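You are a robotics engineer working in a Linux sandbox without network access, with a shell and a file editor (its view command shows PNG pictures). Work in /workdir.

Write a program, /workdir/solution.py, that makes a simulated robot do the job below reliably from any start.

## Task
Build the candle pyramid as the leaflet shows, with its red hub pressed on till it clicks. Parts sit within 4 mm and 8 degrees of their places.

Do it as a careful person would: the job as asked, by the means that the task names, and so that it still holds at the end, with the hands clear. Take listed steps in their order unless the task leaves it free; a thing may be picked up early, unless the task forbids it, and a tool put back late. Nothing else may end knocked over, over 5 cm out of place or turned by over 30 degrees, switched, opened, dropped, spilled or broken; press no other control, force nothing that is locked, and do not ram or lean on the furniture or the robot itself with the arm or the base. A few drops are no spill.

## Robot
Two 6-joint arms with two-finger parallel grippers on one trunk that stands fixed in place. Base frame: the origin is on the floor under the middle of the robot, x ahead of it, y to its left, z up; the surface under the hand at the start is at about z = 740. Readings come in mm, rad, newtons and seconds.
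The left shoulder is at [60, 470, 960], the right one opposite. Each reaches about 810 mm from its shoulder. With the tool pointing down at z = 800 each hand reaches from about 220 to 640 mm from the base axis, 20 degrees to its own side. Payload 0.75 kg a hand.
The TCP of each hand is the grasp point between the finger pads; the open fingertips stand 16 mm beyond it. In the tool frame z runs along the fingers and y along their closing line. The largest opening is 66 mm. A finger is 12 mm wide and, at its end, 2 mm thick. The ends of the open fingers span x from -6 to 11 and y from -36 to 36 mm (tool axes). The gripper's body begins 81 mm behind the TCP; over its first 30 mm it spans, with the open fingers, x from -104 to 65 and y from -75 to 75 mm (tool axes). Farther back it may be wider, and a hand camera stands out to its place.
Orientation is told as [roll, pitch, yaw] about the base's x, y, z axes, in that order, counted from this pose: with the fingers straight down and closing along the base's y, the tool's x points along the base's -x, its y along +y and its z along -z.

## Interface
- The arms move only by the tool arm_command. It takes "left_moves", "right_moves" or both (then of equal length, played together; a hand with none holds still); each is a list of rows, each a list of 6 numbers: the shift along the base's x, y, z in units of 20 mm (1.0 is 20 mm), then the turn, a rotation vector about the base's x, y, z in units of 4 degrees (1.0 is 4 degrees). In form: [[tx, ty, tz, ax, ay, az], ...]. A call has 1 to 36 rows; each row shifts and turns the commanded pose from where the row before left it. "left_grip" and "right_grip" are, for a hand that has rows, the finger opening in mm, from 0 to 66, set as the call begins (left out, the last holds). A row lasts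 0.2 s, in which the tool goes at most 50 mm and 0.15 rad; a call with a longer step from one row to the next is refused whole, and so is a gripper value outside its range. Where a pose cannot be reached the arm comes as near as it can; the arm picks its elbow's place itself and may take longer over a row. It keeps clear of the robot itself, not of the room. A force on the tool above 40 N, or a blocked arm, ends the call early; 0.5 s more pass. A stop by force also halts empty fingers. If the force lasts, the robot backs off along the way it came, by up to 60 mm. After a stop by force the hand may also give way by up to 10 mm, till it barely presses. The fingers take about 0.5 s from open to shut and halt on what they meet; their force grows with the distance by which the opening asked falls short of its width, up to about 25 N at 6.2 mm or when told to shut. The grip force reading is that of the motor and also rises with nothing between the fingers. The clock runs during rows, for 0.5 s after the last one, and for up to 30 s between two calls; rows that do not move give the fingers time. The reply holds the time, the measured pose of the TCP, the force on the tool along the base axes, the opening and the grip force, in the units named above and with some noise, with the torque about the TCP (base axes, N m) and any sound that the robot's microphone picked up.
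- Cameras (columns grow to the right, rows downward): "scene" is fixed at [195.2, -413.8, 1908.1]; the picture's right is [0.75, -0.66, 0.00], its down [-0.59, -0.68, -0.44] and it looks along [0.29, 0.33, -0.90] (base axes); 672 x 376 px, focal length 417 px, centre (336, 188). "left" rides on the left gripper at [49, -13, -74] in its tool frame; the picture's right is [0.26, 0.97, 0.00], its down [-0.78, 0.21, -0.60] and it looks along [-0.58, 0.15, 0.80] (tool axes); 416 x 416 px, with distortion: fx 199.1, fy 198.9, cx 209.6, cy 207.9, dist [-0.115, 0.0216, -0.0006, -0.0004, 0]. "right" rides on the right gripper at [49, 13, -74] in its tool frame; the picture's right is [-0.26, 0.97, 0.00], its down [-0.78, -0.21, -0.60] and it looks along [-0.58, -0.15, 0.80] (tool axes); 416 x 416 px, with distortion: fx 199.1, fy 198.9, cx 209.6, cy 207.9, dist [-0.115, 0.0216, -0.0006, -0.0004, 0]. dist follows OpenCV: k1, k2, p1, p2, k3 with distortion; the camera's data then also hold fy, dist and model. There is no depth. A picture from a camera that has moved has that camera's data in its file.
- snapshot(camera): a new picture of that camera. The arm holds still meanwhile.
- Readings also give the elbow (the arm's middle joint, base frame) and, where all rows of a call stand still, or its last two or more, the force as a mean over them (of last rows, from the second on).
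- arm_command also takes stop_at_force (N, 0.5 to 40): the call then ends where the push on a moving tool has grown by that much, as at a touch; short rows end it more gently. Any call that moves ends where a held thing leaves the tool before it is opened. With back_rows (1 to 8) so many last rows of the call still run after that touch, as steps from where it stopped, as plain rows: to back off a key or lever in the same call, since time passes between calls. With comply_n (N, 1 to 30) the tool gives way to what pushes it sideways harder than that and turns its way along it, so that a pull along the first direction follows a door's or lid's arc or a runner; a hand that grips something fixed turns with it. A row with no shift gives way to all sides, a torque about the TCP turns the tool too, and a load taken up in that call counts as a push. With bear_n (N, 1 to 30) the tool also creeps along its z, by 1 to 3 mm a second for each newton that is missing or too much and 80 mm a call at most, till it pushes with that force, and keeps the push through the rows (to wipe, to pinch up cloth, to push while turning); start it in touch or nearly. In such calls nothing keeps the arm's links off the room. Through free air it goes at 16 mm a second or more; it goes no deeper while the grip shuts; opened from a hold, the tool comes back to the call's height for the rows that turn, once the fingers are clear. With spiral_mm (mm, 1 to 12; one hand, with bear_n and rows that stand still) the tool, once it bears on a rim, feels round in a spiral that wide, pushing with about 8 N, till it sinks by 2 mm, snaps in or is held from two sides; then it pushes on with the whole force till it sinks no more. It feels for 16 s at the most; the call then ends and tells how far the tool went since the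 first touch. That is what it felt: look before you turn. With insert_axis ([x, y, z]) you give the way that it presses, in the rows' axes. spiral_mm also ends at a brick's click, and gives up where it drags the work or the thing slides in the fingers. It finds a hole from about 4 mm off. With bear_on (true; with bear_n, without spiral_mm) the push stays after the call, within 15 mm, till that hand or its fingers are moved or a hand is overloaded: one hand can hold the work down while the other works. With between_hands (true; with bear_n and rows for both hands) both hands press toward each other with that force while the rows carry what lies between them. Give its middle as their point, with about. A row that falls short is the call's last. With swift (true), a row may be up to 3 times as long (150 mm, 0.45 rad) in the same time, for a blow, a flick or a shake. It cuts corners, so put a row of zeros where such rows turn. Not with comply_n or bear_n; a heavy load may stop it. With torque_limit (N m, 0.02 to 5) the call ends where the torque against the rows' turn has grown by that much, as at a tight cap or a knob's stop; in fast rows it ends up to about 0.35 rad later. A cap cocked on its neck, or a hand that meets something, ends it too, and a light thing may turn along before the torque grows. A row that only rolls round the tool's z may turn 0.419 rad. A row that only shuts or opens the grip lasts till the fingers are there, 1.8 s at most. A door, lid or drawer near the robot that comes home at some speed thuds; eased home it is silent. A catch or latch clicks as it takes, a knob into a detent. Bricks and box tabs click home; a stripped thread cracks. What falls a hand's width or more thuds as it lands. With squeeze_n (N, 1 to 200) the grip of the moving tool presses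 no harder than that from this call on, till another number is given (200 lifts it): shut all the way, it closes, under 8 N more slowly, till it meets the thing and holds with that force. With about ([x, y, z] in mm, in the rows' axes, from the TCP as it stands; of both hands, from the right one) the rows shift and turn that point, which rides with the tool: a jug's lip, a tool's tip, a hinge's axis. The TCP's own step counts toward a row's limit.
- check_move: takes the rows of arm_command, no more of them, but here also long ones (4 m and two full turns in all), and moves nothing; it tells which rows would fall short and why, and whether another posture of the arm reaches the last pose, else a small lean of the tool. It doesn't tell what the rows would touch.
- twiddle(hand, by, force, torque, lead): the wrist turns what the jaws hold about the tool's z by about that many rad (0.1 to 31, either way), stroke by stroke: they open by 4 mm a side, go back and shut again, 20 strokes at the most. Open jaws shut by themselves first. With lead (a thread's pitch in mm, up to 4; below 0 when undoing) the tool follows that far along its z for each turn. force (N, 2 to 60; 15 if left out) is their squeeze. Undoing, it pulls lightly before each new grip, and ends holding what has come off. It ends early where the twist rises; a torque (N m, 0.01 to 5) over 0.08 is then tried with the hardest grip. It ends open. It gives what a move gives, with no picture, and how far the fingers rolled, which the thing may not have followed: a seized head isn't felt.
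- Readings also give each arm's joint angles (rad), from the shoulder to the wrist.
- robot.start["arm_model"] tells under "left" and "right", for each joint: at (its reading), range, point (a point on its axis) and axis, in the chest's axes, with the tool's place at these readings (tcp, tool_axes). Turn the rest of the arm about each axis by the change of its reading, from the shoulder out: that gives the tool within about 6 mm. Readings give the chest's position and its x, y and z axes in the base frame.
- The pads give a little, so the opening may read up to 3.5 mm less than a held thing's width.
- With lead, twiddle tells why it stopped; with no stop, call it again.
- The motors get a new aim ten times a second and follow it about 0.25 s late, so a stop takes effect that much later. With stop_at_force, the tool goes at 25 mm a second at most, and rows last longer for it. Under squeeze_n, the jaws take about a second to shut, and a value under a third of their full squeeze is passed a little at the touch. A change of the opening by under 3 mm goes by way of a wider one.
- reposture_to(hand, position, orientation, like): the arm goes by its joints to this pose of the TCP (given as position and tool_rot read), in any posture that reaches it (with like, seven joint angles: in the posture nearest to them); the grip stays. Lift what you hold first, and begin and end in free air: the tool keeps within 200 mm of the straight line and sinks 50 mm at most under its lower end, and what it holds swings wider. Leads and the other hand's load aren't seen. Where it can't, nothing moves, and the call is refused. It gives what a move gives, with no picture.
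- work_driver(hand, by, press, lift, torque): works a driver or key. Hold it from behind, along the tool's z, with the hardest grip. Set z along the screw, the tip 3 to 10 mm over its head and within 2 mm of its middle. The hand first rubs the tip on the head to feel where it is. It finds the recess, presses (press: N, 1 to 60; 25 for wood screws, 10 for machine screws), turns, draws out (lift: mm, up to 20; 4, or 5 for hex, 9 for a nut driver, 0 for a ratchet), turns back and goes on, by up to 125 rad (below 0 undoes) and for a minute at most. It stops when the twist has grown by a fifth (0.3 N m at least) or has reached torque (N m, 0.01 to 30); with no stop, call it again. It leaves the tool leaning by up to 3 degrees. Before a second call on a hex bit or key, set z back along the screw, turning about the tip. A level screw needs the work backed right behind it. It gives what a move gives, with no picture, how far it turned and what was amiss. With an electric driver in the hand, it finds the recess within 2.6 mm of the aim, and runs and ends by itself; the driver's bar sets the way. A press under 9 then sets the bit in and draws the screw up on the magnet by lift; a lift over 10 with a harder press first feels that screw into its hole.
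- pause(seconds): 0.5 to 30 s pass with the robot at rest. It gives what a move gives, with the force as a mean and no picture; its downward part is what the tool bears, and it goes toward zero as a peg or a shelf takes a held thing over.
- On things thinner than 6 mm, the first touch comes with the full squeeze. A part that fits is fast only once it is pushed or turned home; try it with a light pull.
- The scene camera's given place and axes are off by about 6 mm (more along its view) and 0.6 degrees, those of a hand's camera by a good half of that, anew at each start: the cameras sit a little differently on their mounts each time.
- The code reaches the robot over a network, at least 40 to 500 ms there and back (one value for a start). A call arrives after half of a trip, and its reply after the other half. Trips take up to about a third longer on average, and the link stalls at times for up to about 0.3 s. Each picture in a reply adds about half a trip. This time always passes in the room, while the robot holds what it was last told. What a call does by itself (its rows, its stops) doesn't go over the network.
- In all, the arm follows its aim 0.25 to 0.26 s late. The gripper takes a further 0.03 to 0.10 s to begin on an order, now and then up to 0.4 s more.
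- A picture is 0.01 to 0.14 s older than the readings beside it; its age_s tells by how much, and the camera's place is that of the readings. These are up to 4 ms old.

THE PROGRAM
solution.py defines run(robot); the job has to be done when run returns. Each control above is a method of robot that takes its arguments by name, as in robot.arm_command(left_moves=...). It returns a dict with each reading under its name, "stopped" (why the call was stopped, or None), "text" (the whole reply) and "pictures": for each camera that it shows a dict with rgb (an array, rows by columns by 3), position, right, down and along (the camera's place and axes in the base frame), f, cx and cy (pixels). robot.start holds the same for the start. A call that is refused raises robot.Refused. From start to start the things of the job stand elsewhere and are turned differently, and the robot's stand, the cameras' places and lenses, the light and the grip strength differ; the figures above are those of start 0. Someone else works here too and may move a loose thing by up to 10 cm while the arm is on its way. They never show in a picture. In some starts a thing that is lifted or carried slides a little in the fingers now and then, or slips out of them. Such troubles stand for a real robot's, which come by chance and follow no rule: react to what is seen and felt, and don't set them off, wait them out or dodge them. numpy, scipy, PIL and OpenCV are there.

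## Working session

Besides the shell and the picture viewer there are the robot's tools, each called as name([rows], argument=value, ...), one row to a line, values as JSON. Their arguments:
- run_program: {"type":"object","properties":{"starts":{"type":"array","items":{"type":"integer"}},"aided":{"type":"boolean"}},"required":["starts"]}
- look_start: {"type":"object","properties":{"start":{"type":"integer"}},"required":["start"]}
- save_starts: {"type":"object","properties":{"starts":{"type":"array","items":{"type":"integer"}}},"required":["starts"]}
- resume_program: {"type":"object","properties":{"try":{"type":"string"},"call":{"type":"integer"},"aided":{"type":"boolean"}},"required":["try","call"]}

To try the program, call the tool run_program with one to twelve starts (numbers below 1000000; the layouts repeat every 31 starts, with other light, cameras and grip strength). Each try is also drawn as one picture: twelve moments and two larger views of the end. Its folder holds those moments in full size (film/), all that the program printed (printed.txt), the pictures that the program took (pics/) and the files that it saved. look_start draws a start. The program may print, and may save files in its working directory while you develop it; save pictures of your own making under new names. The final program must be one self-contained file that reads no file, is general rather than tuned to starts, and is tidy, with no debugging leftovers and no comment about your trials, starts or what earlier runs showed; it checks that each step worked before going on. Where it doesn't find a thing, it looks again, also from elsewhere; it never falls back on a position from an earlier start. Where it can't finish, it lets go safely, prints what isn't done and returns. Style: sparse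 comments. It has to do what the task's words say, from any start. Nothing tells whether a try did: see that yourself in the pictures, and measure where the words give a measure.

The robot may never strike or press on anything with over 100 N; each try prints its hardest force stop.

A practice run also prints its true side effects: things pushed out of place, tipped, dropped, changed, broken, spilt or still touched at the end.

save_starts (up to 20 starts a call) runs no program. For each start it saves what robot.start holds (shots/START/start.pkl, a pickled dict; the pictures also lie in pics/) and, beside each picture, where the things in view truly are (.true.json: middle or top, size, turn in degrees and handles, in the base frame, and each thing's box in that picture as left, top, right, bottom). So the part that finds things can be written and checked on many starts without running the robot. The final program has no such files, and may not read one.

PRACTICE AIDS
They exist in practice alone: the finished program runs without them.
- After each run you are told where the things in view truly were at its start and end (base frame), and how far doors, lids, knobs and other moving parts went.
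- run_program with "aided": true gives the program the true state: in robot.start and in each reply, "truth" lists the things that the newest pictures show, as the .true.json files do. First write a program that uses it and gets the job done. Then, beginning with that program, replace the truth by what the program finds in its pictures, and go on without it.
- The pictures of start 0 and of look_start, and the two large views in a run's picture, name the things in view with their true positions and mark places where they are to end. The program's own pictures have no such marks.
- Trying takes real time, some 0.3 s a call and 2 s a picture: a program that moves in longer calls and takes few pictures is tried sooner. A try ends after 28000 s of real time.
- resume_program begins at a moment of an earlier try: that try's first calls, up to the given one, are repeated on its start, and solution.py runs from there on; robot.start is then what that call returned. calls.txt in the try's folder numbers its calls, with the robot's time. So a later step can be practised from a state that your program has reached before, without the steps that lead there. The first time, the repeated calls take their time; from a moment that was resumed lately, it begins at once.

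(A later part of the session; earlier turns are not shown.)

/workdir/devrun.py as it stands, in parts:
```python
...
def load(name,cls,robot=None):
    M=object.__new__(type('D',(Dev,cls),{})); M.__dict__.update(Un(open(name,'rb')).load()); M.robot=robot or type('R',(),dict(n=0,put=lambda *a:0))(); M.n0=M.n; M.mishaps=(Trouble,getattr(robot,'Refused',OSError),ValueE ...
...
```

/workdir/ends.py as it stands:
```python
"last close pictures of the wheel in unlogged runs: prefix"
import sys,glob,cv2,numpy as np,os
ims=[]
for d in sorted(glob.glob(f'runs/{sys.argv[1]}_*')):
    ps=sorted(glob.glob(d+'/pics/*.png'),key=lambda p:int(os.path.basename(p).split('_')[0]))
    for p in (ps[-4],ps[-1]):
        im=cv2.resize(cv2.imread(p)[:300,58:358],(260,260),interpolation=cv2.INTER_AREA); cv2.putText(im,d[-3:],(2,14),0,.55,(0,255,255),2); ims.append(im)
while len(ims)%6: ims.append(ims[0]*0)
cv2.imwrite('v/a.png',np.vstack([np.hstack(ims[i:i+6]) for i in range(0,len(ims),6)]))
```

View /workdir/v/b.png

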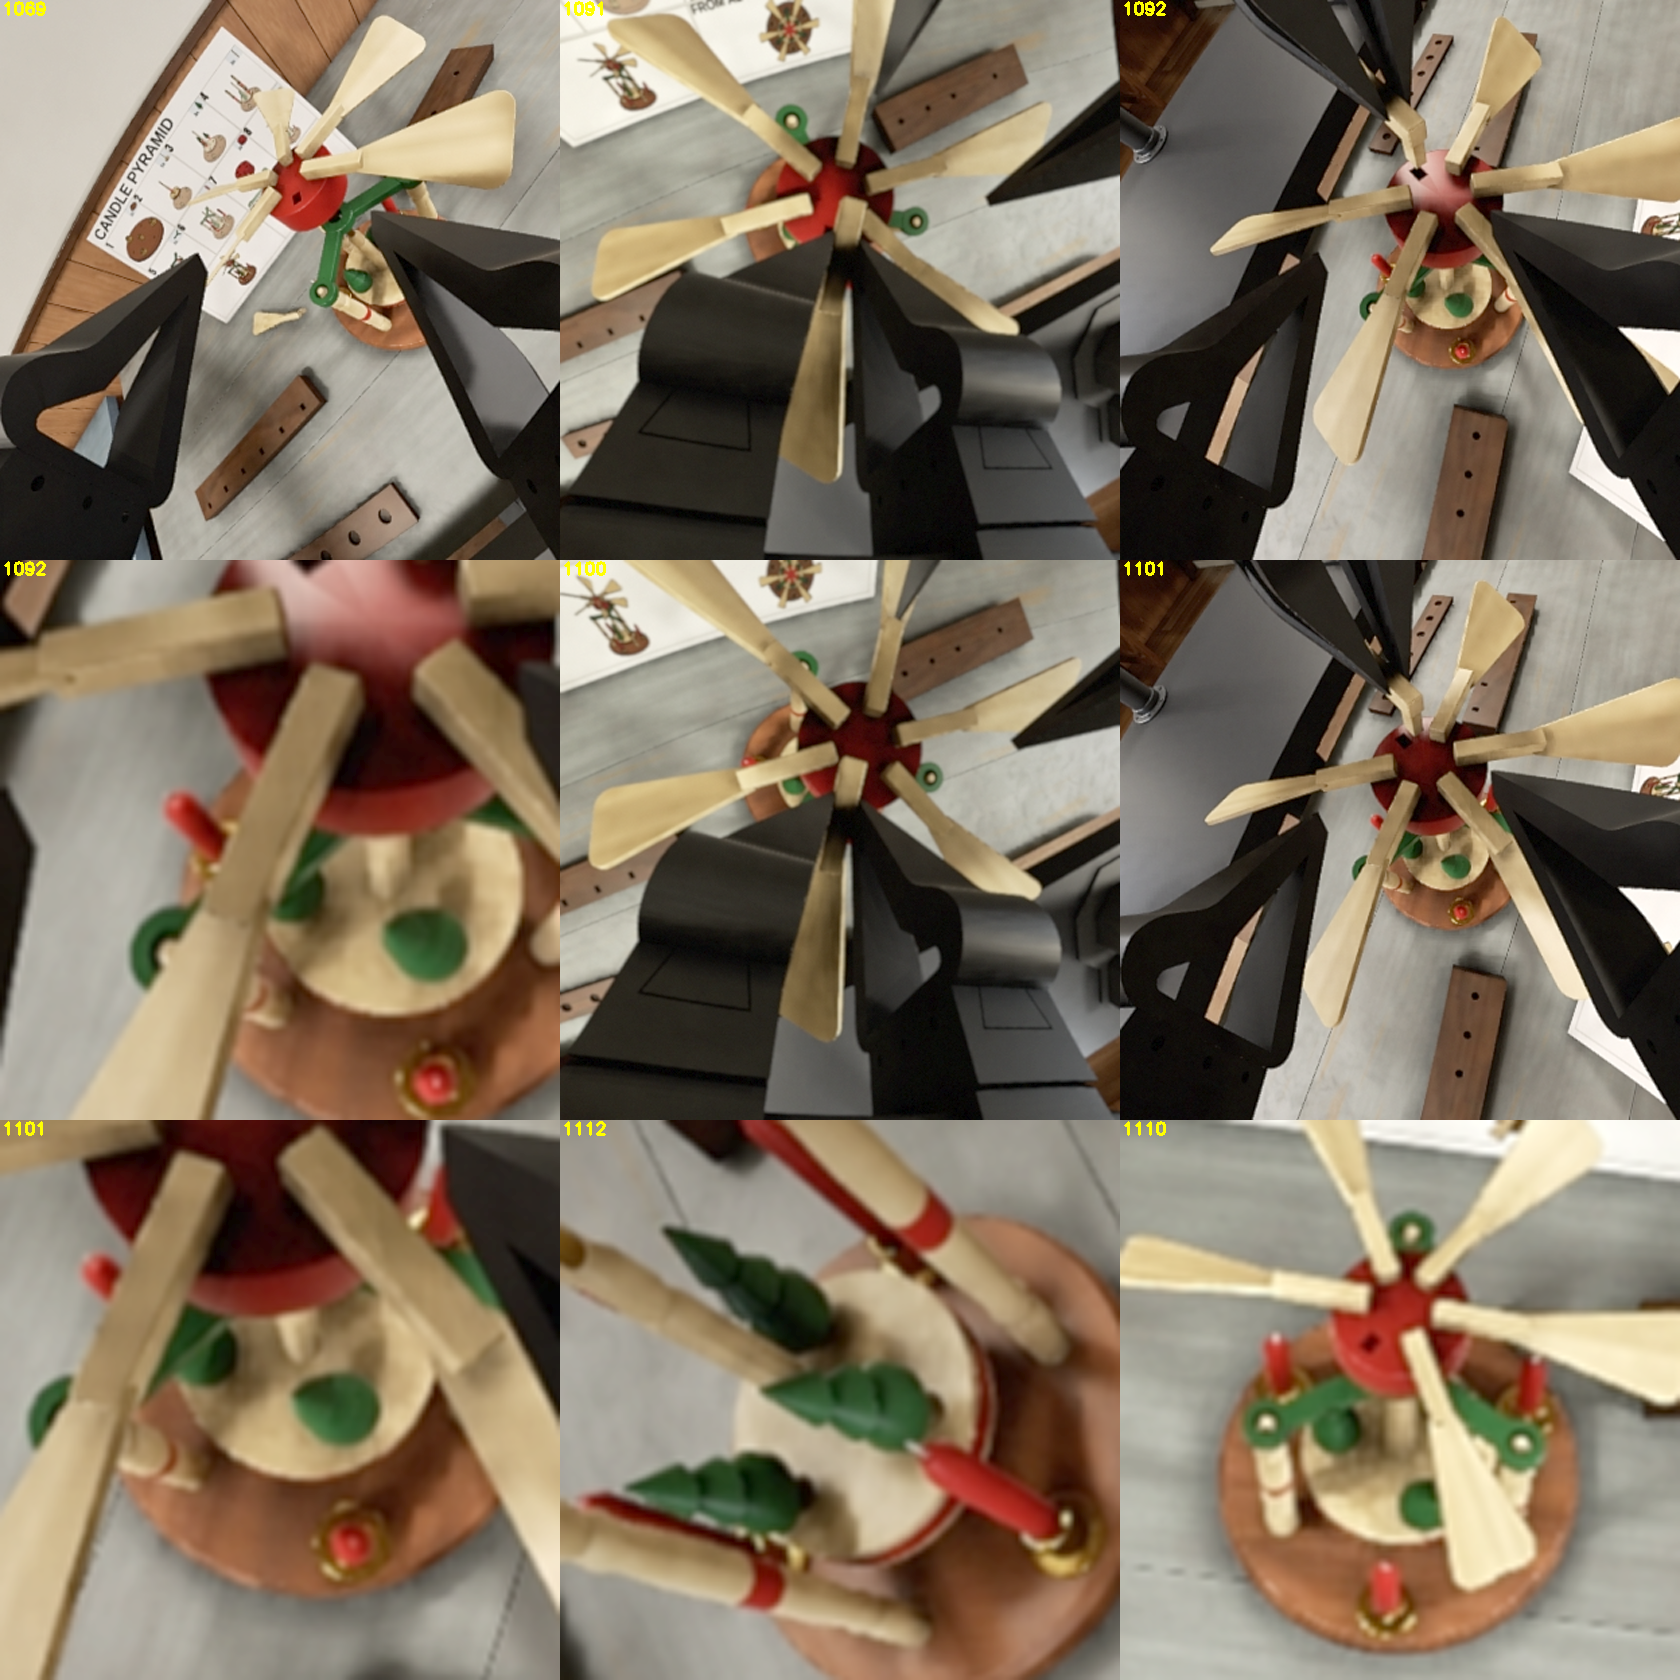

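```bash
cd /workdir && cat src/h_motion.py
```

```text
# ---------------------------------------------------------------- moving

JOINT_COST = vec(450, 450, 350, 170, 200, 130)
OPEN = 66


class Trouble(Exception):
    """A step that did not work and has to be tried in another way."""


def within_limits(q):
    return ((q > JOINT_LOW) & (q < JOINT_HIGH)).all(-1)


def joint_line(a, b, step):
    count = int(norm((b - a) * JOINT_COST) / step) + 1
    return a + (b - a) * np.arange(1, count + 1)[:, None] / count


class Mover(Eyes):
    def __init__(self, robot):
        super().__init__(robot)
        self.random = np.random.default_rng(0)
        self.last = robot.start
        self.floor, self.heard = TABLE_Z, ""
        self.unrest = 0.0
        self.table = np.zeros((1, 3))

    def other(self, arm):
        return self.arms[OTHER[arm.name]]

    def call(self, control, **arguments):
        self.last = getattr(self.robot, control)(**arguments)
        self.heard += str(self.last.get("heard") or "")
        for arm in self.arms.values():
            arm.read(self.last)
        return self.last

    def check_holds(self):
        for arm in self.arms.values():
            body = arm.held
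            if body and arm.width < min(0.4 * PARTS[body.kind].thickness, 4):
                arm.held = None
                self.lose(body)
                raise Trouble(f"the {body.kind} slipped out")
            if arm.slipping:
                arm.held_width, body.slid = arm.width, True
                raise Trouble(f"the {body.kind} slid in the fingers")

    def look(self, name, bodies=None):
        pic = self.develop(name, self.robot.snapshot(camera=name)["pictures"][name])
        self.study(pic, bodies)
        pic.hiders = self.scene(name, without=self.of_kind("rack"))
        return pic

    def distances(self, points, far, ignore):
        """How far each point is from the things and the robot's stand, exact up to its own limit."""
        solids = [(body.shape, body.pose) for body in self.bodies if body.shape and body not in ignore]
        low, high = points.min(0) - 100, points.max(0) + 100
        for shape, pose in solids + [(STAND, Pose())]:
            centre = pose(shape.centre)
            if norm(centre - np.clip(centre, low, high)) < shape.radius:
                d = points - centre
                near = np.flatnonzero(np.einsum("ij,ij->i", d, d) < np.maximum(shape.radius + far, 0) ** 2)
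                far[near] = shape.distance(pose.local(points[near]), far[near])
        return far

    def clearance(self, arm, q, width=None, load=None, ignore=(), cap=40.0, partner=True, fine=False):
        """For each row of joint angles, the room between this arm and everything else, up to a cap.

        For fine work the fingertips' room counts several times, since their place is known best.
        """
        if load is None and arm.held:
            load = arm.held.shape, arm.held.local
        centres, radii = arm.balls(q, arm.width if width is None else width, load)
        points, radii = centres.reshape(-1, 3), np.tile(radii, len(q))
        other = self.other(arm)
        far = np.minimum(points[:, 2] - self.floor, cap + radii)
        far = self.distances(points, far, [*ignore, arm.held, partner or other.held])
        if partner:
            low, high = points.min(0) - 100, points.max(0) + 100
            theirs, sizes = other.balls(other.q[None], other.width)
            for centre, size in zip(theirs[0][sizes > 5], sizes[sizes > 5] + 20):
                if norm(centre - np.clip(centre, low, high)) < size:
                    d = points - centre
                    far = np.minimum(far, np.sqrt(np.einsum("ij,ij->i", d, d)) - size)
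        return ((far - radii) * (np.maximum(7 / radii, 1) if fine else 1)).reshape(len(q), -1).min(1)

    def play(self, arm, path, free=True, settle=1, **options):
        """Runs one arm along a path of joint readings; tells whether it ran to the end."""
        start = arm.settled()
        rows = [row.tolist() for row in arm.rows(path)] + [[0] * 6] * settle
        for first in range(0, len(rows), 36):
            reply = self.call("arm_command", **{arm.name + "_moves": rows[first:first + 36]}, **options)
            if reply["stopped"] or "out of reach" in reply["text"] or arm.slipping:
                arm.sag, arm.aim, arm.way = arm.SAG.copy(), arm.q + arm.SAG, np.zeros(6)
                arm.command = arm.read_pose(arm.aim)
                arm.lead_cov[:, 0, 0] += 0.01 ** 2
                self.check_holds()
                arm.balked.append(arm.q)
                return False
        self.check_holds()
        if free and not arm.pressing:
            arm.learn_lead(start)
        return True

    def grip(self, arm, width, **options):
        return self.call("arm_command", **{arm.name + "_moves": [[0] * 6], arm.name + "_grip": float(width)}, **options)

    def line(self, arm, goal, step):
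        """Joint readings along the straight way to a pose."""
        start = arm.pose_at(arm.settled())
        twist = start.twist_to(goal)
        count = int(max(norm(twist[:3]), 250 * norm(twist[3:])) / step) + 1
        path = np.array([arm.solve(start.moved(twist * k / count)) for k in range(1, count + 1)])
        if (np.abs(np.diff([arm.q, *path], axis=0)) > 1).any() or (path[:, 2] < 0.3).any():
            raise Trouble("out of reach")
        return path

    def slide(self, arm, goal, step=20, **options):
        return self.play(arm, self.line(arm, goal, step), **options)

    def reach(self, arm, goal, tolerance=0.8, point=(0, 0, 0), step=15, weights=vec(1, 1, 1)):
        """Slides to a pose and corrects until a point of the tool is there."""
        for k in range(7):
            off, askew = norm((arm.pose(point) - goal(point)) * weights), norm(rotvec(arm.pose.R @ goal.R.T))
            if off < tolerance * (1 + 0.15 * k) and askew < DEG or k and arm.pressing:
                break
            if not self.slide(arm, goal, step):
                raise Trouble("the arm was stopped")

    def lower(self, arm, goal, step, wobble=0.0, settle=1):
        """Slides into contact; the wrist may circle meanwhile to work a peg into its hole."""
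        path = self.line(arm, goal, step)
        phase = np.arange(len(path)) * 1.1
        size = wobble / HAND * np.minimum(np.arange(len(path))[::-1] / 3, 1)
        sideways = size * np.sin(phase) / np.sin(path[:, 4])
        path[:, 3:] += np.column_stack([sideways, size * np.cos(phase), -sideways * np.cos(path[:, 4])])
        return self.play(arm, path, free=False, settle=settle)

    def relax(self, arm):
        """Takes the strain out of an arm that presses on something."""
        arm.aim, arm.way = arm.q + arm.sag, np.zeros(6)
        self.play(arm, [arm.q], free=False, settle=0)

    def route(self, arm, goal, margin=25):
        """Corners of a free way through joint space: out of the clutter at both ends, and over it between them."""
        ends = np.array([arm.q, goal])
        room, tools = self.clearance(arm, ends), arm.pose_at(ends)

        def free(*corners):
            q = np.vstack([joint_line(a, b, 15) for a, b in zip(corners, corners[1:])])
            steps = norm((q[:, None] - ends) * JOINT_COST, axis=2)
            need = np.minimum((np.minimum(room * 0.7, room) - 1 + 0.04 * steps).min(1), margin)
            floor = np.minimum((tools.p[:, 2] - 15 + 0.08 * steps).min(1), TABLE_Z + 170)
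            return (arm.pose_at(q).p[:, 2] >= floor).all() and (self.clearance(arm, q, cap=margin + 1) >= need).all()

        if free(*ends):
            return [goal]
        sides = []
        for end, tool in zip(ends, tools):
            ways = -tool.R[:, 2], arm.shoulder - tool.p, tool.p - self.base.pose.p
            back, home, away = (unit(way * (1, 1, 0)) for way in ways)
            outs = [arm.solve(tool.shifted(EZ * up + far * way)) for up, far, way in (
                (70, 0, back), (50, 45, back), (10, 50, back), (30, 0, back), (140, 0, back), (60, 100, back),
                (40, 70, home), (100, 120, home), (30, 50, away), (110, 80, away), (15, 30, away))]
            outs = [out for out in outs if within_limits(out) and np.abs(out - end).max() < 1 and free(end, out)]
            sides.append([[end, out] for out in outs] + [[end]])
        for attempt in range(200):
            mine, theirs = sides[attempt % 2], sides[1 - attempt % 2]
            if attempt < 8:
                way, step = mine[0], vec(0, -0.18, 0, 0, 0, 0) * (attempt // 2)
            else:
                way = mine[self.random.integers(len(mine))]
                step = (arm.ready - way[-1]) * self.random.uniform(-0.2, 1) + self.random.normal(0, 0.2, 6)
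                step *= self.random.uniform(0.2, 1)
            corner = np.clip(way[-1] + step, JOINT_LOW, JOINT_HIGH)
            if free(way[-1], corner):
                mine.append(way + [corner])
                for other in (theirs[-1], min(theirs, key=lambda other: norm((other[-1] - corner) * JOINT_COST))):
                    if free(corner, other[-1]):
                        way = (mine[-1] + other[::-1])[::1 - 2 * (attempt % 2)]
                        for k in range(len(way) - 2, 0, -1):
                            if free(way[k - 1], way[k + 1]):
                                del way[k]
                        return way[1:]
        return None

    def travel(self, arm, goal, opening=None):
        """Goes to a posture; the other arm makes way if need be."""
        other = self.other(arm)
        (mine,), sizes = arm.balls(goal[None], OPEN)
        (theirs,), their_sizes = other.balls(other.q[None], OPEN)
        apart = (norm(mine[:, None] - theirs, axis=2) - sizes[:, None] - their_sizes).min()
        corners = apart > 70 and self.route(arm, goal)
        if not corners:
            self.park(other)
            corners = self.route(arm, goal)
        self.follow(arm, corners, opening)

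    def follow(self, arm, corners, opening=None):
        """Goes along a way; the fingers change their opening where nothing is between or beside them."""
        if not corners:
            raise Trouble("no free way")
        path, clear, grip = arm.q[None], 0, {}
        for corner in corners:
            path = np.vstack([path, joint_line(path[-1], corner, 42), corner])
        if opening is not None:
            rooms = np.array([self.clearance(arm, path, width, cap=15) for width in np.linspace(arm.width, opening, 4)])
            onward = np.minimum.accumulate(rooms[-1, ::-1])[::-1]
            clear, grip = (rooms.min(0) + onward).round(1).argmax(), {arm.name + "_grip": opening}
        if clear and not self.play(arm, path[1:clear + 1]) or not self.play(arm, path[clear + 1:], **grip):
            raise Trouble("the arm was stopped")

    def park(self, arm):
        """Takes an arm to its rest; the other one goes first if it is in the way."""
        if np.abs(arm.q - arm.ready).max() > 0.1:
            other, corners = self.other(arm), self.route(arm, arm.ready)
            if not corners:
                self.follow(other, self.route(other, other.ready))
            self.follow(arm, corners or self.route(arm, arm.ready))

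    def viewpoints(self, arm, target, distances, slopes, azimuths=np.arange(0, 360, 15) * DEG):
        """Joint angles at which the hand's camera faces a point, with the distance and direction of each view."""
        distance, slope, azimuth, roll = combinations(distances, slopes, azimuths, np.arange(-180, 180, 30) * DEG)
        sight = unit(vec(-0.22, 0, 1))
        R = tool_axes(azimuth, np.pi / 2 - slope, roll)
        direction = R[..., 2]
        R = R @ turn_onto(sight, EZ)
        q = arm.solve(Pose(target - direction * distance[:, None] - R @ arm.camera.local.p, R))
        ok = within_limits(q)
        return q[ok], distance[ok], direction[ok]

    def travel_to_best(self, arm, q, cost, room=30):
        """Goes to the cheapest of these postures that is free and can be got to."""
        q = q[np.argsort(cost + norm((q - arm.q) * JOINT_COST, axis=1) / 1500)[:600]]
        for first in range(0, len(q), 50):
            batch = q[first:first + 50]
            for goal in batch[self.clearance(arm, batch, OPEN) > room][:2]:
                corners = self.route(arm, goal)
                if corners:
                    return self.follow(arm, corners, OPEN)
        raise Trouble("no place for the camera")

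    def view(self, arm, target, distance, slope, azimuth=None):
        """Takes the hand's camera as near to the given view as it can get."""
        slopes = slope + vec(0, -15, 15, -30, 30) * DEG
        q, distances, directions = self.viewpoints(arm, target, distance * vec(1, 1.3, 1.7, 2.3), slopes)
        cost = np.log(distances / distance) * 1.5 + np.abs(np.arcsin(-directions[:, 2]) - slope)
        if azimuth is not None:
            cost += np.abs(wrap(np.arctan2(directions[:, 1], directions[:, 0]) - azimuth)) * np.cos(slope)
        self.travel_to_best(arm, q, cost)

    def in_sight(self, arm, q, points):
        """How well the hand's camera sees each point from each posture, from 0 to 1."""
        cameras = arm.pose_at(q) * arm.camera.local
        local = cameras.inv()(points)
        rays = points - cameras.p[:, None]
        x, _, z = np.moveaxis(arm.pose_at(q).inv()(points) - arm.camera.local.p, -1, 0)
        below_fingers = x > -0.5 * z
        ahead, up = STAND_EDGE[0] - cameras.p[:, :1], STAND_EDGE[1] - cameras.p[:, 2:]
        past_stand = (ahead < 0) | (rays[..., 2] * ahead > rays[..., 0] * up)
        framed = np.abs(local[..., :2]).max(-1) < local[..., 2]
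        return (below_fingers & framed & past_stand) * np.clip(2.6 - norm(rays, axis=2) / 220, 0, 1)

    def search(self, bodies, views):
        """Takes pictures from one place after another until these bodies are surely known."""
        grid = np.column_stack(combinations(np.arange(200, 740, 40.0), np.arange(-700, 600, 40.0), [TABLE_Z + 20]))
        need = np.ones(len(grid))
        kinds = [kind for kind in COUNTS if any(body.kind == kind for body in bodies)]
        for _ in range(views):
            unsure = [body for body in bodies if not body.sure]
            if not unsure:
                break
            unseen = {body.kind for body in unsure if body.lost} - {"leaflet"}
            self.floor = max([TABLE_Z] + [rest.top for rest in RESTS if rest.kind in unseen])
            weight = need * (0.02 + any(body.lost for body in unsure))
            for body in unsure:
                clues = [rack for rack in self.of_kind("rack") if rack.shape is RACKS.get(body.kind, False)]
                if body.kind == "rack":
                    clues = [vane for vane in self.of_kind("vane") if vane.sure and vane.pose.tilt() < 8 * DEG]
                for clue in [body] if body.shape else clues:
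                    off = norm(grid - clue.pose(clue.shape.centre), axis=1) / (100 if body.lost else 30)
                    weight += need ** 0.3 * 3 * np.exp(-0.5 * off ** 2)
            options = []
            for arm in self.arms.values():
                if not arm.held:
                    targets = grid[self.random.choice(len(grid), 12, p=weight ** 2 / (weight ** 2).sum())]
                    q = np.vstack([self.viewpoints(arm, at, vec(300, 400), vec(50, 70) * DEG)[0] for at in targets])
                    q = self.random.permutation(q)[:500]
                    q = q[(arm.pose_at(q).p[:, 2] > self.floor + 50) & (arm.pose_at(q).p[:, 1] * arm.sign < 0)]
                    if len(q):
                        options.append((arm, q, -2 * np.log(self.in_sight(arm, q, grid) @ weight + 1e-3)))
            try:
                arm, q, cost = min(options, key=lambda option: option[2].min())
                self.travel_to_best(arm, q, cost)
                need *= 1 - 0.75 * self.in_sight(arm, arm.q[None], grid)[0]
                self.discover(self.look(arm.name), kinds)
            except (Trouble, ValueError):
                self.floor = TABLE_Z
                for arm in self.arms.values():
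                    self.park(arm)
        self.floor = TABLE_Z

    def survey(self):
        """Finds all things: the large ones from the scene camera, then the rest from the hands' cameras."""
        self.floor = max(rest.top for rest in RESTS if rest.kind != "leaflet")
        for name, arm in self.arms.items():
            self.study(self.develop(name, self.robot.start["pictures"][name]))
            self.play(arm, [arm.q - vec(0, 0.12, 0, 0, 0, 0)])
            self.park(arm)
        self.discover(self.look("scene"), LANDMARKS)
        for arm in self.arms.values():
            self.view(arm, vec(450, -50, TABLE_Z) if self.base.lost else self.base.pose.p, 350, 60 * DEG)
            self.discover(self.look(arm.name))
            self.park(arm)
        self.search(self.of_kind("base", "leaflet", *STEPS), 9)
        self.search(self.bodies, 2)
        if not all(body.sure for body in self.of_kind(*STEPS)):
            self.thorough = True
            self.search(self.of_kind(*STEPS), 8)
        self.place_racks()
        self.search(self.of_kind("rack"), 5)
        known = [body.pose(body.shape.corners)[:, :2] for body in self.bodies if body.sure]
        if known:
            self.table = ConvexHull(np.vstack(known)).equations

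    def place_racks(self):
        """A row of pillars or candles tells where its rack is, even where little of the rack shows."""
        for kind, middle in ROW_MIDDLES.items():
            row = sorted((body.pose.p * (1, 1, 0) for body in self.of_kind(kind) if body.sure), key=lambda p: -p[1])
            if len(row) == 3 and abs(norm(row[2] - row[0]) - 90) < 8:
                pose = Pose(row[1] + EZ * TABLE_Z, rot_z(heading(row[2] - row[0]))) * Pose((-middle, 0, 0))
                rack = min(self.of_kind("rack"), key=lambda rack:
                           rack.trust - (rack.shape is RACKS[kind]) - 2 * (norm(rack.pose.p - pose.p) < 70))
                if rack.lost or rack.shape is not RACKS[kind] or norm(rack.pose.p - pose.p) > 12:
                    self.log("rack placed", kind, rack.pose.p.round(), pose.p.round(), rack.trust)  #DEV
                    rack.put(None, pose, variances((5, 5, 1), (0.3, 0.3, 2)))
                    rack.shape, rack.trust = RACKS[kind], 0.4
                for other in self.of_kind("rack"):
                    if other is not rack and other.shape is rack.shape:
                        other.shape, other.trust = RACKS["vane"], -0.1
                        other.loosen(variances((20, 20, 0), 0))
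```

```bash
cd /workdir && sed -n 1,389p src/i_plan.py | grep -n "def \|^class" ; sed -n 1,52p src/i_plan.py; awk '/def watch/,/def turn_to_take|def zzz/' src/i_plan.py | head -60; python - <<'E'
import json,numpy as np
import final as F
def cam(n):
    d=json.load(open(f'runs/040_start461/pics/{n}.json')); return np.array(d['position']),np.column_stack([d['right'],d['down'],d['along']])
for n in ('1069_right','1091_left','1092_right','1100_left','1101_right'):
    p,R=cam(n); s=1 if 'right' in n else -1
    Rc=np.column_stack([[-0.26*s,0.97,0],[-0.78,-0.21*s,-0.6],[-0.58,-0.15*s,0.8]]); u,_,vt=np.linalg.svd(Rc); Rc=u@vt
    Rt=R@Rc.T; t=p-Rt@[49,13*s,-74]
    print(n,'tcp',t.round(),'z',Rt[:,2].round(2),'x',Rt[:,0].round(2),'y',Rt[:,1].round(2),'tips',[(t+Rt@[3,y,16]).round() for y in ((-33,33) if s>0 else (0,))],'motor',(t+Rt@[-114,0,-97]).round())
E
```

```text
9:class Part:
16:    def __init__(self, shape, thickness, opening, turns, holds, host=None, seats=(), entry=0.0,
37:def on_axis(height, depth, tilts, cost=0.0):
65:def strain(q):
73:def cheapest(options):
78:class Planner(Mover):
81:    def access(self, arm, body, poses, grips, rise, wanted=True):
109:    def takings(self, arm, body, pose=None, wanted=True):
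115:    def settings(self, arm, body, goal, rise, wanted=True):
124:    def release(self, arm, place):
130:    def taking(self, bodies, rolled=True):
141:    def supposing(self, angle=0.0, due=None, gone=(), empty=None):
159:    def next_step(self):
162:    def blocker(self, body):
172:    def turn_to_take(self, riders):
180:    def seatings(self, body, wanted):
194:    def can_turn(self, kind):
197:    def plan(self, kind, sources):
210:    def twisting(self, arm, angle):
221:    def nudging(self, arm, angle):
243:    def handing(self, giver):
260:    def room_around(self, body, poses, cap):
267:    def stopovers(self, arm, body, grips):
300:    def rated(self, arm, body, grips, spots, needs):
314:    def remoteness(self, spots):
317:    def stretch(self, points):
320:    def site_cost(self, pose):
330:    def base_sites(self):
340:    def shoving(self, body):
370:    def watch(self, arm, target, points, distance=150, across=None):


# ---------------------------------------------------------------- grips and seats

BACK_OFF, HOVER = 45, 18
ROTOR_TURNS = sorted(np.arange(-160, 181, 20) * DEG, key=abs)


class Part:
    """How a kind of part is held and where it sits.

    A hold is (point, finger depth beyond it, tilts of the tool, cost, roll about x).  Rolled holds serve to shift a
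    part that no plain hold gets at.  `entry` is how far the part goes into its seat.
    """

    def __init__(self, shape, thickness, opening, turns, holds, host=None, seats=(), entry=0.0,
                 rise=None, azimuths=(0,)):
        self.thickness, self.opening, self.host, self.seats = thickness, opening, host, list(seats)
        self.entry, self.rise = entry, (rise or entry) + HOVER
        self.period = 2 * np.pi / turns if turns < 24 else 0
        self.turns = turned(np.arange(turns) * 2 * np.pi / turns)
        # A vane may be let go a little rolled, since it sinks back.
        self.releases = Pose([(0, 0, 0), (0, -0.7, 0.7)], rot_x(vec(0, -11) * DEG)) if shape is VANE else self.turns
        rows = [(*point, depth, tilt, flip, roll, azimuth, cost) for point, depth, tilts, cost, roll in holds
                for tilt, flip, azimuth in itertools.product(tilts, (0, 1), azimuths)]
        *point, depth, tilt, flip, roll, azimuth, costs = np.array(rows).T
        costs += 0.3 * ((np.minimum(np.abs(tilt), 100) - 40) / 30) ** 2 + 0.4 * (tilt < 0) + 0.5 * flip
        R = rot_x(roll * DEG) @ tool_axes(azimuth * DEG, tilt * DEG, flip * np.pi)
        grips = Pose(np.transpose(point) - R @ PAD + R[..., 2] * depth[:, None], R)
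        balls = hand_balls(opening)[hand_balls(opening)[:, 2] < -60]
        free = shape.gaps(grips(balls[:, :3]), balls[:, 3]) > 1
        for back in (0, 5, 10, 20):
            free &= (roll == 0) | (fingers(opening).gaps((grips * backed(back)).inv()(shape.skin), 0) > 1)
        self.grips, self.costs, self.plain = grips[free], costs[free], roll[free] == 0


def on_axis(height, depth, tilts, cost=0.0):
    return (0, 0, height), depth, tilts, cost, 0


ASKEW = (45, 60, 75, 90, 115, 135)
PILLAR_HOLDS = [on_axis(z, 7, (30, 45, 60, 75), (z - 70) / 200) for z in (70, 105, 130)] + [on_axis(105, 2.5, ASKEW, 1)]
VANE_HOLDS = [
    *[((x, 0, 5), 0, range(-60, 61, 15), (x / 16) ** 2, 0) for x in (3, 12, 21)],
    *[((x, 0, 4.6), 3 - abs(tilt) / 12, [tilt], 1 + bool(face) + abs(off) / 20, face + off) for x in (3, 12, 18, 26)
      for tilt in range(-48, 49, 8) for face in (0, 90, 270) for off in (-30, -22, -14, -5, 5, 14, 22, 30)],
    *[((0, 0, -5), 0, range(-45, 46, 15), 1 + abs(off) / 20, 180 + off) for off in (-20, -10, 0, 10, 20)]]
TAB_WIDTH = 6.3
TILT_LIMITS = dict(tree=9, pillar=3.5, yoke=5.5, candle=9, vane=9)
PARTS = dict(
    base=Part(BASE, 15, 40, 3, [on_axis(32, 6, (15, 30, 45))], azimuths=range(0, 120, 15)),
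    turntable=Part(TURNTABLE, 13, 40, 24, [on_axis(88, 7, (35, 50, 65, 80)), on_axis(70, 7, (50, 65, 80), 0.15)],
    def watch(self, arm, target, points, distance=150, across=None):
        """Brings a free hand's camera to where it sees most of these points, best across another line of sight."""
        q, distances, directions = self.viewpoints(arm, target, distance * vec(1, 1.3, 1.8, 2.4), vec(20, 35, 50) * DEG)
        cost = np.log(distances) + np.abs(directions[:, 2] + 0.5) + 0.5 * strain(q)
        cost += self.random.random(len(q)) * self.unrest
        if across is not None:
            cost += 1.5 * (directions @ unit(across * (1, 1, 0))) ** 2
        worker = self.other(arm)
        scene = [(worker.shape, worker.pose), *worker.solids(arm.name)]
        scene += [(body.shape, body.pose) for body in self.bodies if not body.lost and body is not worker.held]
        cameras = arm.pose_at(q) * arm.camera.local
        for point in points:
            rays = cameras.p - point
            local = (cameras.inv() * Pose(point)).p
            hidden = np.abs(local[:, :2]).max(1) > 0.95 * local[:, 2]
            hidden |= cast(scene, point, rays / norm(rays, axis=1, keepdims=True))[0] < distances
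            own = [(shape, arm.camera.local.inv()) for shape in (fingers(OPEN - 6), hand_body(OPEN))]
            hidden |= cast(own, np.zeros(3), local / norm(local, axis=1, keepdims=True))[1] >= 0
            cost += 4 / len(points) * hidden
        self.travel_to_best(arm, q, cost, 22)
1069_right tcp [ 331.  -44. 1032.] z [ 0.81 -0.36 -0.46] x [ 0.19 -0.59  0.79] y [-0.56 -0.72 -0.41] tips [array([ 363.,  -27., 1040.]), array([ 326.,  -75., 1013.])] motor [231.  58. 987.]
1091_left tcp [ 405.  -61. 1031.] z [ 0.37 -0.28 -0.89] x [ 0.69 -0.55  0.46] y [-0.62 -0.79 -0.01] tips [array([ 413.,  -67., 1019.])] motor [ 290.   29. 1065.]
1092_right tcp [ 447. -139. 1033.] z [-0.4   0.72 -0.57] x [-0.23  0.52  0.82] y [ 0.89  0.46 -0.04] tips [array([ 411., -141., 1028.]), array([ 469., -111., 1025.])] motor [ 512. -269.  995.]
1100_left tcp [ 400.  -56. 1018.] z [ 0.36 -0.29 -0.89] x [ 0.7  -0.54  0.46] y [-0.61 -0.79  0.01] tips [array([ 408.,  -62., 1005.])] motor [ 285.   34. 1051.]
1101_right tcp [ 447. -139. 1034.] z [-0.4   0.72 -0.57] x [-0.24  0.52  0.82] y [ 0.89  0.46 -0.04] tips [array([ 411., -141., 1028.]), array([ 469., -110., 1026.])] motor [ 512. -268.  995.]
```

```bash
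cd /workdir && sed -n 52,242p src/i_plan.py; cat build.py; cat full.py | head -80; cat fa.sh; nproc
```

```text
    turntable=Part(TURNTABLE, 13, 40, 24, [on_axis(88, 7, (35, 50, 65, 80)), on_axis(70, 7, (50, 65, 80), 0.15)],
                   "base", [Pose((0, 0, 20))], 20),
    tree=Part(TREE, 27, 46, 24, [on_axis(22, 5, (15, 30, *ASKEW))],
              "turntable", [Pose((*xy, 29.7)) for xy in TREE_HOLES], 7.3),
    pillar=Part(PILLAR, 13, 34, 24, PILLAR_HOLDS, "base", [Pose((*xy, 8)) for xy in PILLAR_HOLES], 12),
    yoke=Part(YOKE, 12, 30, 3, [((0, r, 5.5), 0.5, (20, 30, 40, 50), 0, 0) for r in (34, 44)],
              "base", [Pose((0, 0, 170))], 12, 60, [-90]),
    candle=Part(CANDLE, 12, 34, 24, [on_axis(52, 7, (15, 30, 45, 60, 75)), on_axis(48, 2, ASKEW, 1)],
                "base", [Pose((*xy, 23.8)) for xy in CUPS], 12.7),
    hub=Part(HUB, 62.5, OPEN, 24, [on_axis(16, 6, (30, 45, 60, 75))], "turntable", [Pose((0, 0, 195))], 13),
    vane=Part(VANE, 8, 19, 1, VANE_HOLDS, "hub", SLOTS, 16.4))


def strain(q):
    """A cost for joints near their limits, which grows steeply in the last bit before their stops."""
    margin = np.minimum(q - JOINT_LOW, JOINT_HIGH - q)
    cost = np.maximum(1 - margin / vec(0.2, 0.2, 0.6, 0.4, 0.3, 0.4), 0) ** 2 @ vec(1, 1, 2, 1, 1, 1)
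    excess = np.maximum(-margin.min(-1), 0)
    return np.where(excess < 0.036, cost + 150 * excess, np.inf)


def cheapest(options):
    """The option (cost, ...) with the least finite cost, or None."""
    return min((option for option in options if np.isfinite(option[0])), key=lambda option: option[0], default=None)


class Planner(Mover):
    turns = 0

    def access(self, arm, body, poses, grips, rise, wanted=True):
        """Costs [pose, grip] of holding a body there, with room to leave upward with it and backward without it.

        A hand that would be tucked under the vanes is hard to get out, which costs extra.
        """
        part = PARTS[body.kind]
        tools = poses[:, None] * grips
        stations = [tools * backed(BACK_OFF * s) for s in (0, 0.4, 1)]
        stations += [tools.shifted(EZ * rise * s) for s in (0.5, 1) if rise]
        q = np.array([arm.solve(station) for station in stations])
        least = 1 if body is arm.held else 3
        cost = np.where(wanted & (np.ptp(q, axis=0) < 0.9).all(-1), strain(q).max(0), np.inf)
        cost += sum(2 * (np.abs(q - posture).max(-1) < 0.2).any(0) for posture in arm.balked)
        cost += norm((q[0] - arm.ready) * JOINT_COST, axis=-1) / 1500 + self.random.random(cost.shape) * self.unrest
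        room = np.full(cost.shape, 12.0)
        # The shut fingers need room as well, so that they never straddle something else.
        for station, width in zip(q, [part.opening] * 3 + [0, part.thickness]):
            ok = np.isfinite(cost) & (room > least)
            if ok.any():
                room[ok] = np.minimum(room[ok], self.clearance(arm, station[ok], width, False, [body], 12, False, True))
        cost = np.where(room > least, cost + (1 - room / 12) ** 2, np.inf)
        ok = np.isfinite(cost) & (tools.p[..., 2] < TABLE_Z + 150)
        if ok.any() and self.seated("vane"):
            raised = [arm.solve(tools[ok].shifted(EZ * up)) for up in (75, 110, 150)]
            overhead = [self.clearance(arm, station, None, False, [body], 20, False) for station in raised]
            cost[ok] += np.clip(20 - np.min(overhead, 0), 0, 30) / 7
        return cost

    def takings(self, arm, body, pose=None, wanted=True):
        """For each grip, the cost of taking a body with it and the tool's pose on the body."""
        part = PARTS[body.kind]
        cost = self.access(arm, body, (pose or body.pose) * part.turns, part.grips, 40, wanted)
        return cost.min(0) + part.costs, part.turns[cost.argmin(0)] * part.grips

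    def settings(self, arm, body, goal, rise, wanted=True):
        """For each grip, or the one that the body is held with, the cost of setting it at a goal and its pose there."""
        part = PARTS[body.kind]
        grips = body.local.inv()[None] if body is arm.held else part.grips
        if goal.p[2] > TABLE_Z + 100:
            wanted = wanted & (np.abs(grips.R[:, 2, 1]) < 0.25) & (grips.R[:, 2, 2] < 0.3)
        cost = self.access(arm, body, goal.shifted(EZ * (body is arm.held)) * part.turns, grips, rise, wanted)
        return cost.min(0), goal * part.turns[cost.argmin(0)]

    def release(self, arm, place):
        """The cost and the pose of letting go at a place on the table."""
        poses = place * PARTS[arm.held.kind].releases
        cost = self.access(arm, arm.held, poses, arm.held.local.inv()[None], 30)[:, 0] + norm(poses.p - place.p, axis=1)
        return cost.min(), poses[cost.argmin()]

    def taking(self, bodies, rolled=True):
        """The easiest way to take up one of these bodies, as (cost, arm, body, grip)."""
        for plain in (True, False)[:1 + rolled]:
            best = cheapest((costs.min() + 0.5 * body.failures, arm, body, grips[costs.argmin()])
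                            for arm in self.arms.values() for body in bodies
                            for costs, grips in [self.takings(arm, body, None, PARTS[body.kind].plain == plain)])
            if best:
                return best
        return None

    @contextlib.contextmanager
    def supposing(self, angle=0.0, due=None, gone=(), empty=None):
        """Plans as if the rotor were turned, all built up to a body that is due, some bodies gone or a hand empty."""
        states = {node: dict(vars(node)) for node in [*self.bodies, *self.arms.values()]}
        if empty:
            empty.held = None
        self.rotor.local = turned(angle) * self.rotor.local
        for body in gone:
            body.shape = None
        for kind in STEPS[:STEPS.index(due.kind) + (due.kind == "vane")] if due else ():
            waiting = [body for body in self.of_kind(kind) if not body.seat and body is not due]
            for body, seat in zip(waiting, self.free_seats(kind)):
                body.parent, body.local, body.seat = self.host(kind), seat, seat
        try:
            yield
        finally:
            for node, state in states.items():
                vars(node).update(state)

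    def next_step(self):
        return next((kind for kind in STEPS if self.free_seats(kind)), None)

    def blocker(self, body):
        """The loose part that keeps both hands from this one, if there is one."""
        others = sorted(set(self.loose(*STEPS)) - {body},
                        key=lambda other: norm(other.pose(other.shape.centre) - body.pose.p))
        for k, other in enumerate(others[:5]):
            with self.supposing(gone=others[:k + 1]):
                if self.taking([body]) or self.shoving(body):
                    return other
        return None

    def turn_to_take(self, riders):
        """The least turn of the rotor after which one of these parts on it can be taken."""
        for angle in ROTOR_TURNS:
            with self.supposing(angle):
                if self.taking(riders, rolled=False):
                    return angle
        return None

    def seatings(self, body, wanted):
        """Costs of seating a body with each wanted grip of each arm, as {(arm, seat, turn of the rotor): costs}."""
        costs, tried = {}, set()
        for angle in ROTOR_TURNS if self.can_turn(body.kind) else [0]:
            effort = (0.4 + 0.6 * self.turns) * bool(angle) + 0.2 * abs(angle)
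            with self.supposing(angle):
                for (arm, grips), seat in itertools.product(wanted.items(), self.free_seats(body.kind)):
                    direction = arm, round((heading(seat.p) + angle) / DEG) % 360
                    if np.any(grips) and direction not in tried:
                        tried.add(direction)
                        goal, rise = self.host(body.kind).pose * seat, PARTS[body.kind].rise
                        costs[arm, seat, angle] = self.settings(arm, body, goal, rise, grips)[0] + effort
        return costs

    def can_turn(self, kind):
        return kind == "tree" or kind == "vane" and bool(self.seated(kind))

    def plan(self, kind, sources):
        """For each seat that can be filled, the best way as (cost, arm, body, grip, seat, turn of the rotor)."""
        takings = {(arm, body): self.takings(arm, body, None, PARTS[kind].plain)
                   for arm in self.arms.values() for body in sources}
        wanted = {arm: np.isfinite([takings[arm, body][0] for body in sources]).any(0) for arm in self.arms.values()}
        options = []
        for (arm, seat, angle), setting in self.seatings(sources[0], wanted).items():
            for body in sources:
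                total = takings[arm, body][0] + setting + 0.5 * body.failures + 3 * bool(body.seat)
                options.append((total.min(), arm, body, takings[arm, body][1][total.argmin()], seat, angle))
        plans = [cheapest(option for option in options if option[4] is seat) for seat in self.free_seats(kind)]
        return [plan for plan in plans if plan]

    def twisting(self, arm, angle):
        """The best grip for turning the rotor by its column, as (cost, arm, grip)."""
        rotor, part = self.rotor, PARTS["turntable"]
        grips = part.turns[:, None] * part.grips
        cost, start = np.broadcast_to(part.costs, grips.p.shape[:-1]), arm.solve(rotor.pose * grips)
        for share in (0, 0.5, 1.1):
            with self.supposing(angle * share):
                cost = cost + self.access(arm, rotor, rotor.pose * part.turns, part.grips, 0, np.isfinite(cost)) / 2
                cost[np.abs(arm.solve(rotor.pose * grips) - start).max(-1) > 2.2] = np.inf
        return cost.min(), arm, grips[np.unravel_index(cost.argmin(), cost.shape)]

    def nudging(self, arm, angle):
        """The best way for shut fingers to push a seated vane round, as (cost, arm, poses of the tool)."""
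        way = np.sign(angle)
        gaps = [heading(vane.pose.R[:, 0]) - way * 30 * DEG for vane in self.seated("vane")]
        gap, azimuth, tilt, roll = combinations(gaps, np.arange(-90, 91, 30) * DEG, vec(15, 30, 45) * DEG, QUARTERS)
        arcs = np.linspace(0, angle + way * 14 * DEG, 7)
        tips = self.hub.pose((0, 0, 33)) + 100 * level(gap + arcs[:, None])
        tools = Pose(tips, tool_axes(azimuth, tilt, roll)) * Pose((-1, 0, 16))
        stations = [(arcs[k], arm.solve(tools[k] * backed(back)))
                    for k, back in ((0, 0), (6, 0), (2, 0), (4, 0), (0, 60), (6, 60))]
        q = np.array([station for _, station in stations])
        cost = strain(q).max(0) + norm((q[0] - arm.ready) * JOINT_COST, axis=-1) / 1000
        cost = np.where((np.ptp(q, axis=0) < 1.2).all(-1), cost, np.inf)
        room = np.full(len(cost), 12.0)
        for arc, station in stations:
            ok = np.isfinite(cost) & (room > 5)
            if ok.any():
                with self.supposing(arc):
                    room[ok] = np.minimum(room[ok], self.clearance(arm, station[ok], 0, False, (), 12, False))
        cost = np.where(room > 5, cost + 2 * (1 - room / 12) ** 2 + self.random.random(len(cost)) * self.unrest, np.inf)
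        return cost.min(), arm, tools[:, cost.argmin()]

import glob,re,ast,sys
s=''.join(open(f).read() for f in sorted(glob.glob('/workdir/src/*.py')))
s=''.join(l for l in s.splitlines(True) if '#DEV' not in l)
open('/workdir/final.py','w').write(s)
T=ast.parse(s); names=set(); used={}
for n in ast.walk(T):
    if isinstance(n,(ast.FunctionDef,ast.ClassDef)): names.add(n.name)
    if isinstance(n,ast.Name): (names.add(n.id) if isinstance(n.ctx,ast.Store) else used.__setitem__(n.id,1))
    if isinstance(n,ast.Attribute): (names.add(n.attr) if isinstance(n.ctx,ast.Store) else used.__setitem__(n.attr,1))
print('lines',s.count('\n'),'unused',sorted(n for n in names if n not in used and not n.startswith('_')))
for f in ast.walk(T):
    if isinstance(f,ast.FunctionDef):
        st={n.id for n in ast.walk(f) if isinstance(n,ast.Name) and isinstance(n.ctx,ast.Store)}|{a.arg for a in f.args.args}
        ld={n.id for n in ast.walk(f) if isinstance(n,ast.Name) and isinstance(n.ctx,ast.Load)}
        if st-ld-{'_','self'}: print(' unused in',f.name,st-ld-{'_','self'})
print('long lines',sum(len(l)>120 for l in s.split('\n')),max(map(len,s.split('\n'))))
import sys; sys.path.insert(0,'/workdir')
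from devrun import *
def job(M): M.build(); M.finish()
run=main(job,Builder)
#!/bin/bash
# fa.sh layouts... -> /tmp/fa_N.txt
printf '%s\n' "$@" | xargs -P2 -I{} sh -c 'V=1 timeout 1500 python -u fake.py {} > /tmp/fa_{}.txt 2>&1'
for n in "$@"; do grep 'trying\|Not in\|Error' /tmp/fa_$n.txt | sort | uniq -c; tail -1 /tmp/fa_$n.txt | sed 's/Rpi Rpi Rpi Ryo/P/;s/ | base moved/ b/;s/calls.*pics/p/'; done
2
```

```bash
cd /workdir && python ends.py 040 && cp v/a.png v/b.png
```

```text
(no output)
```

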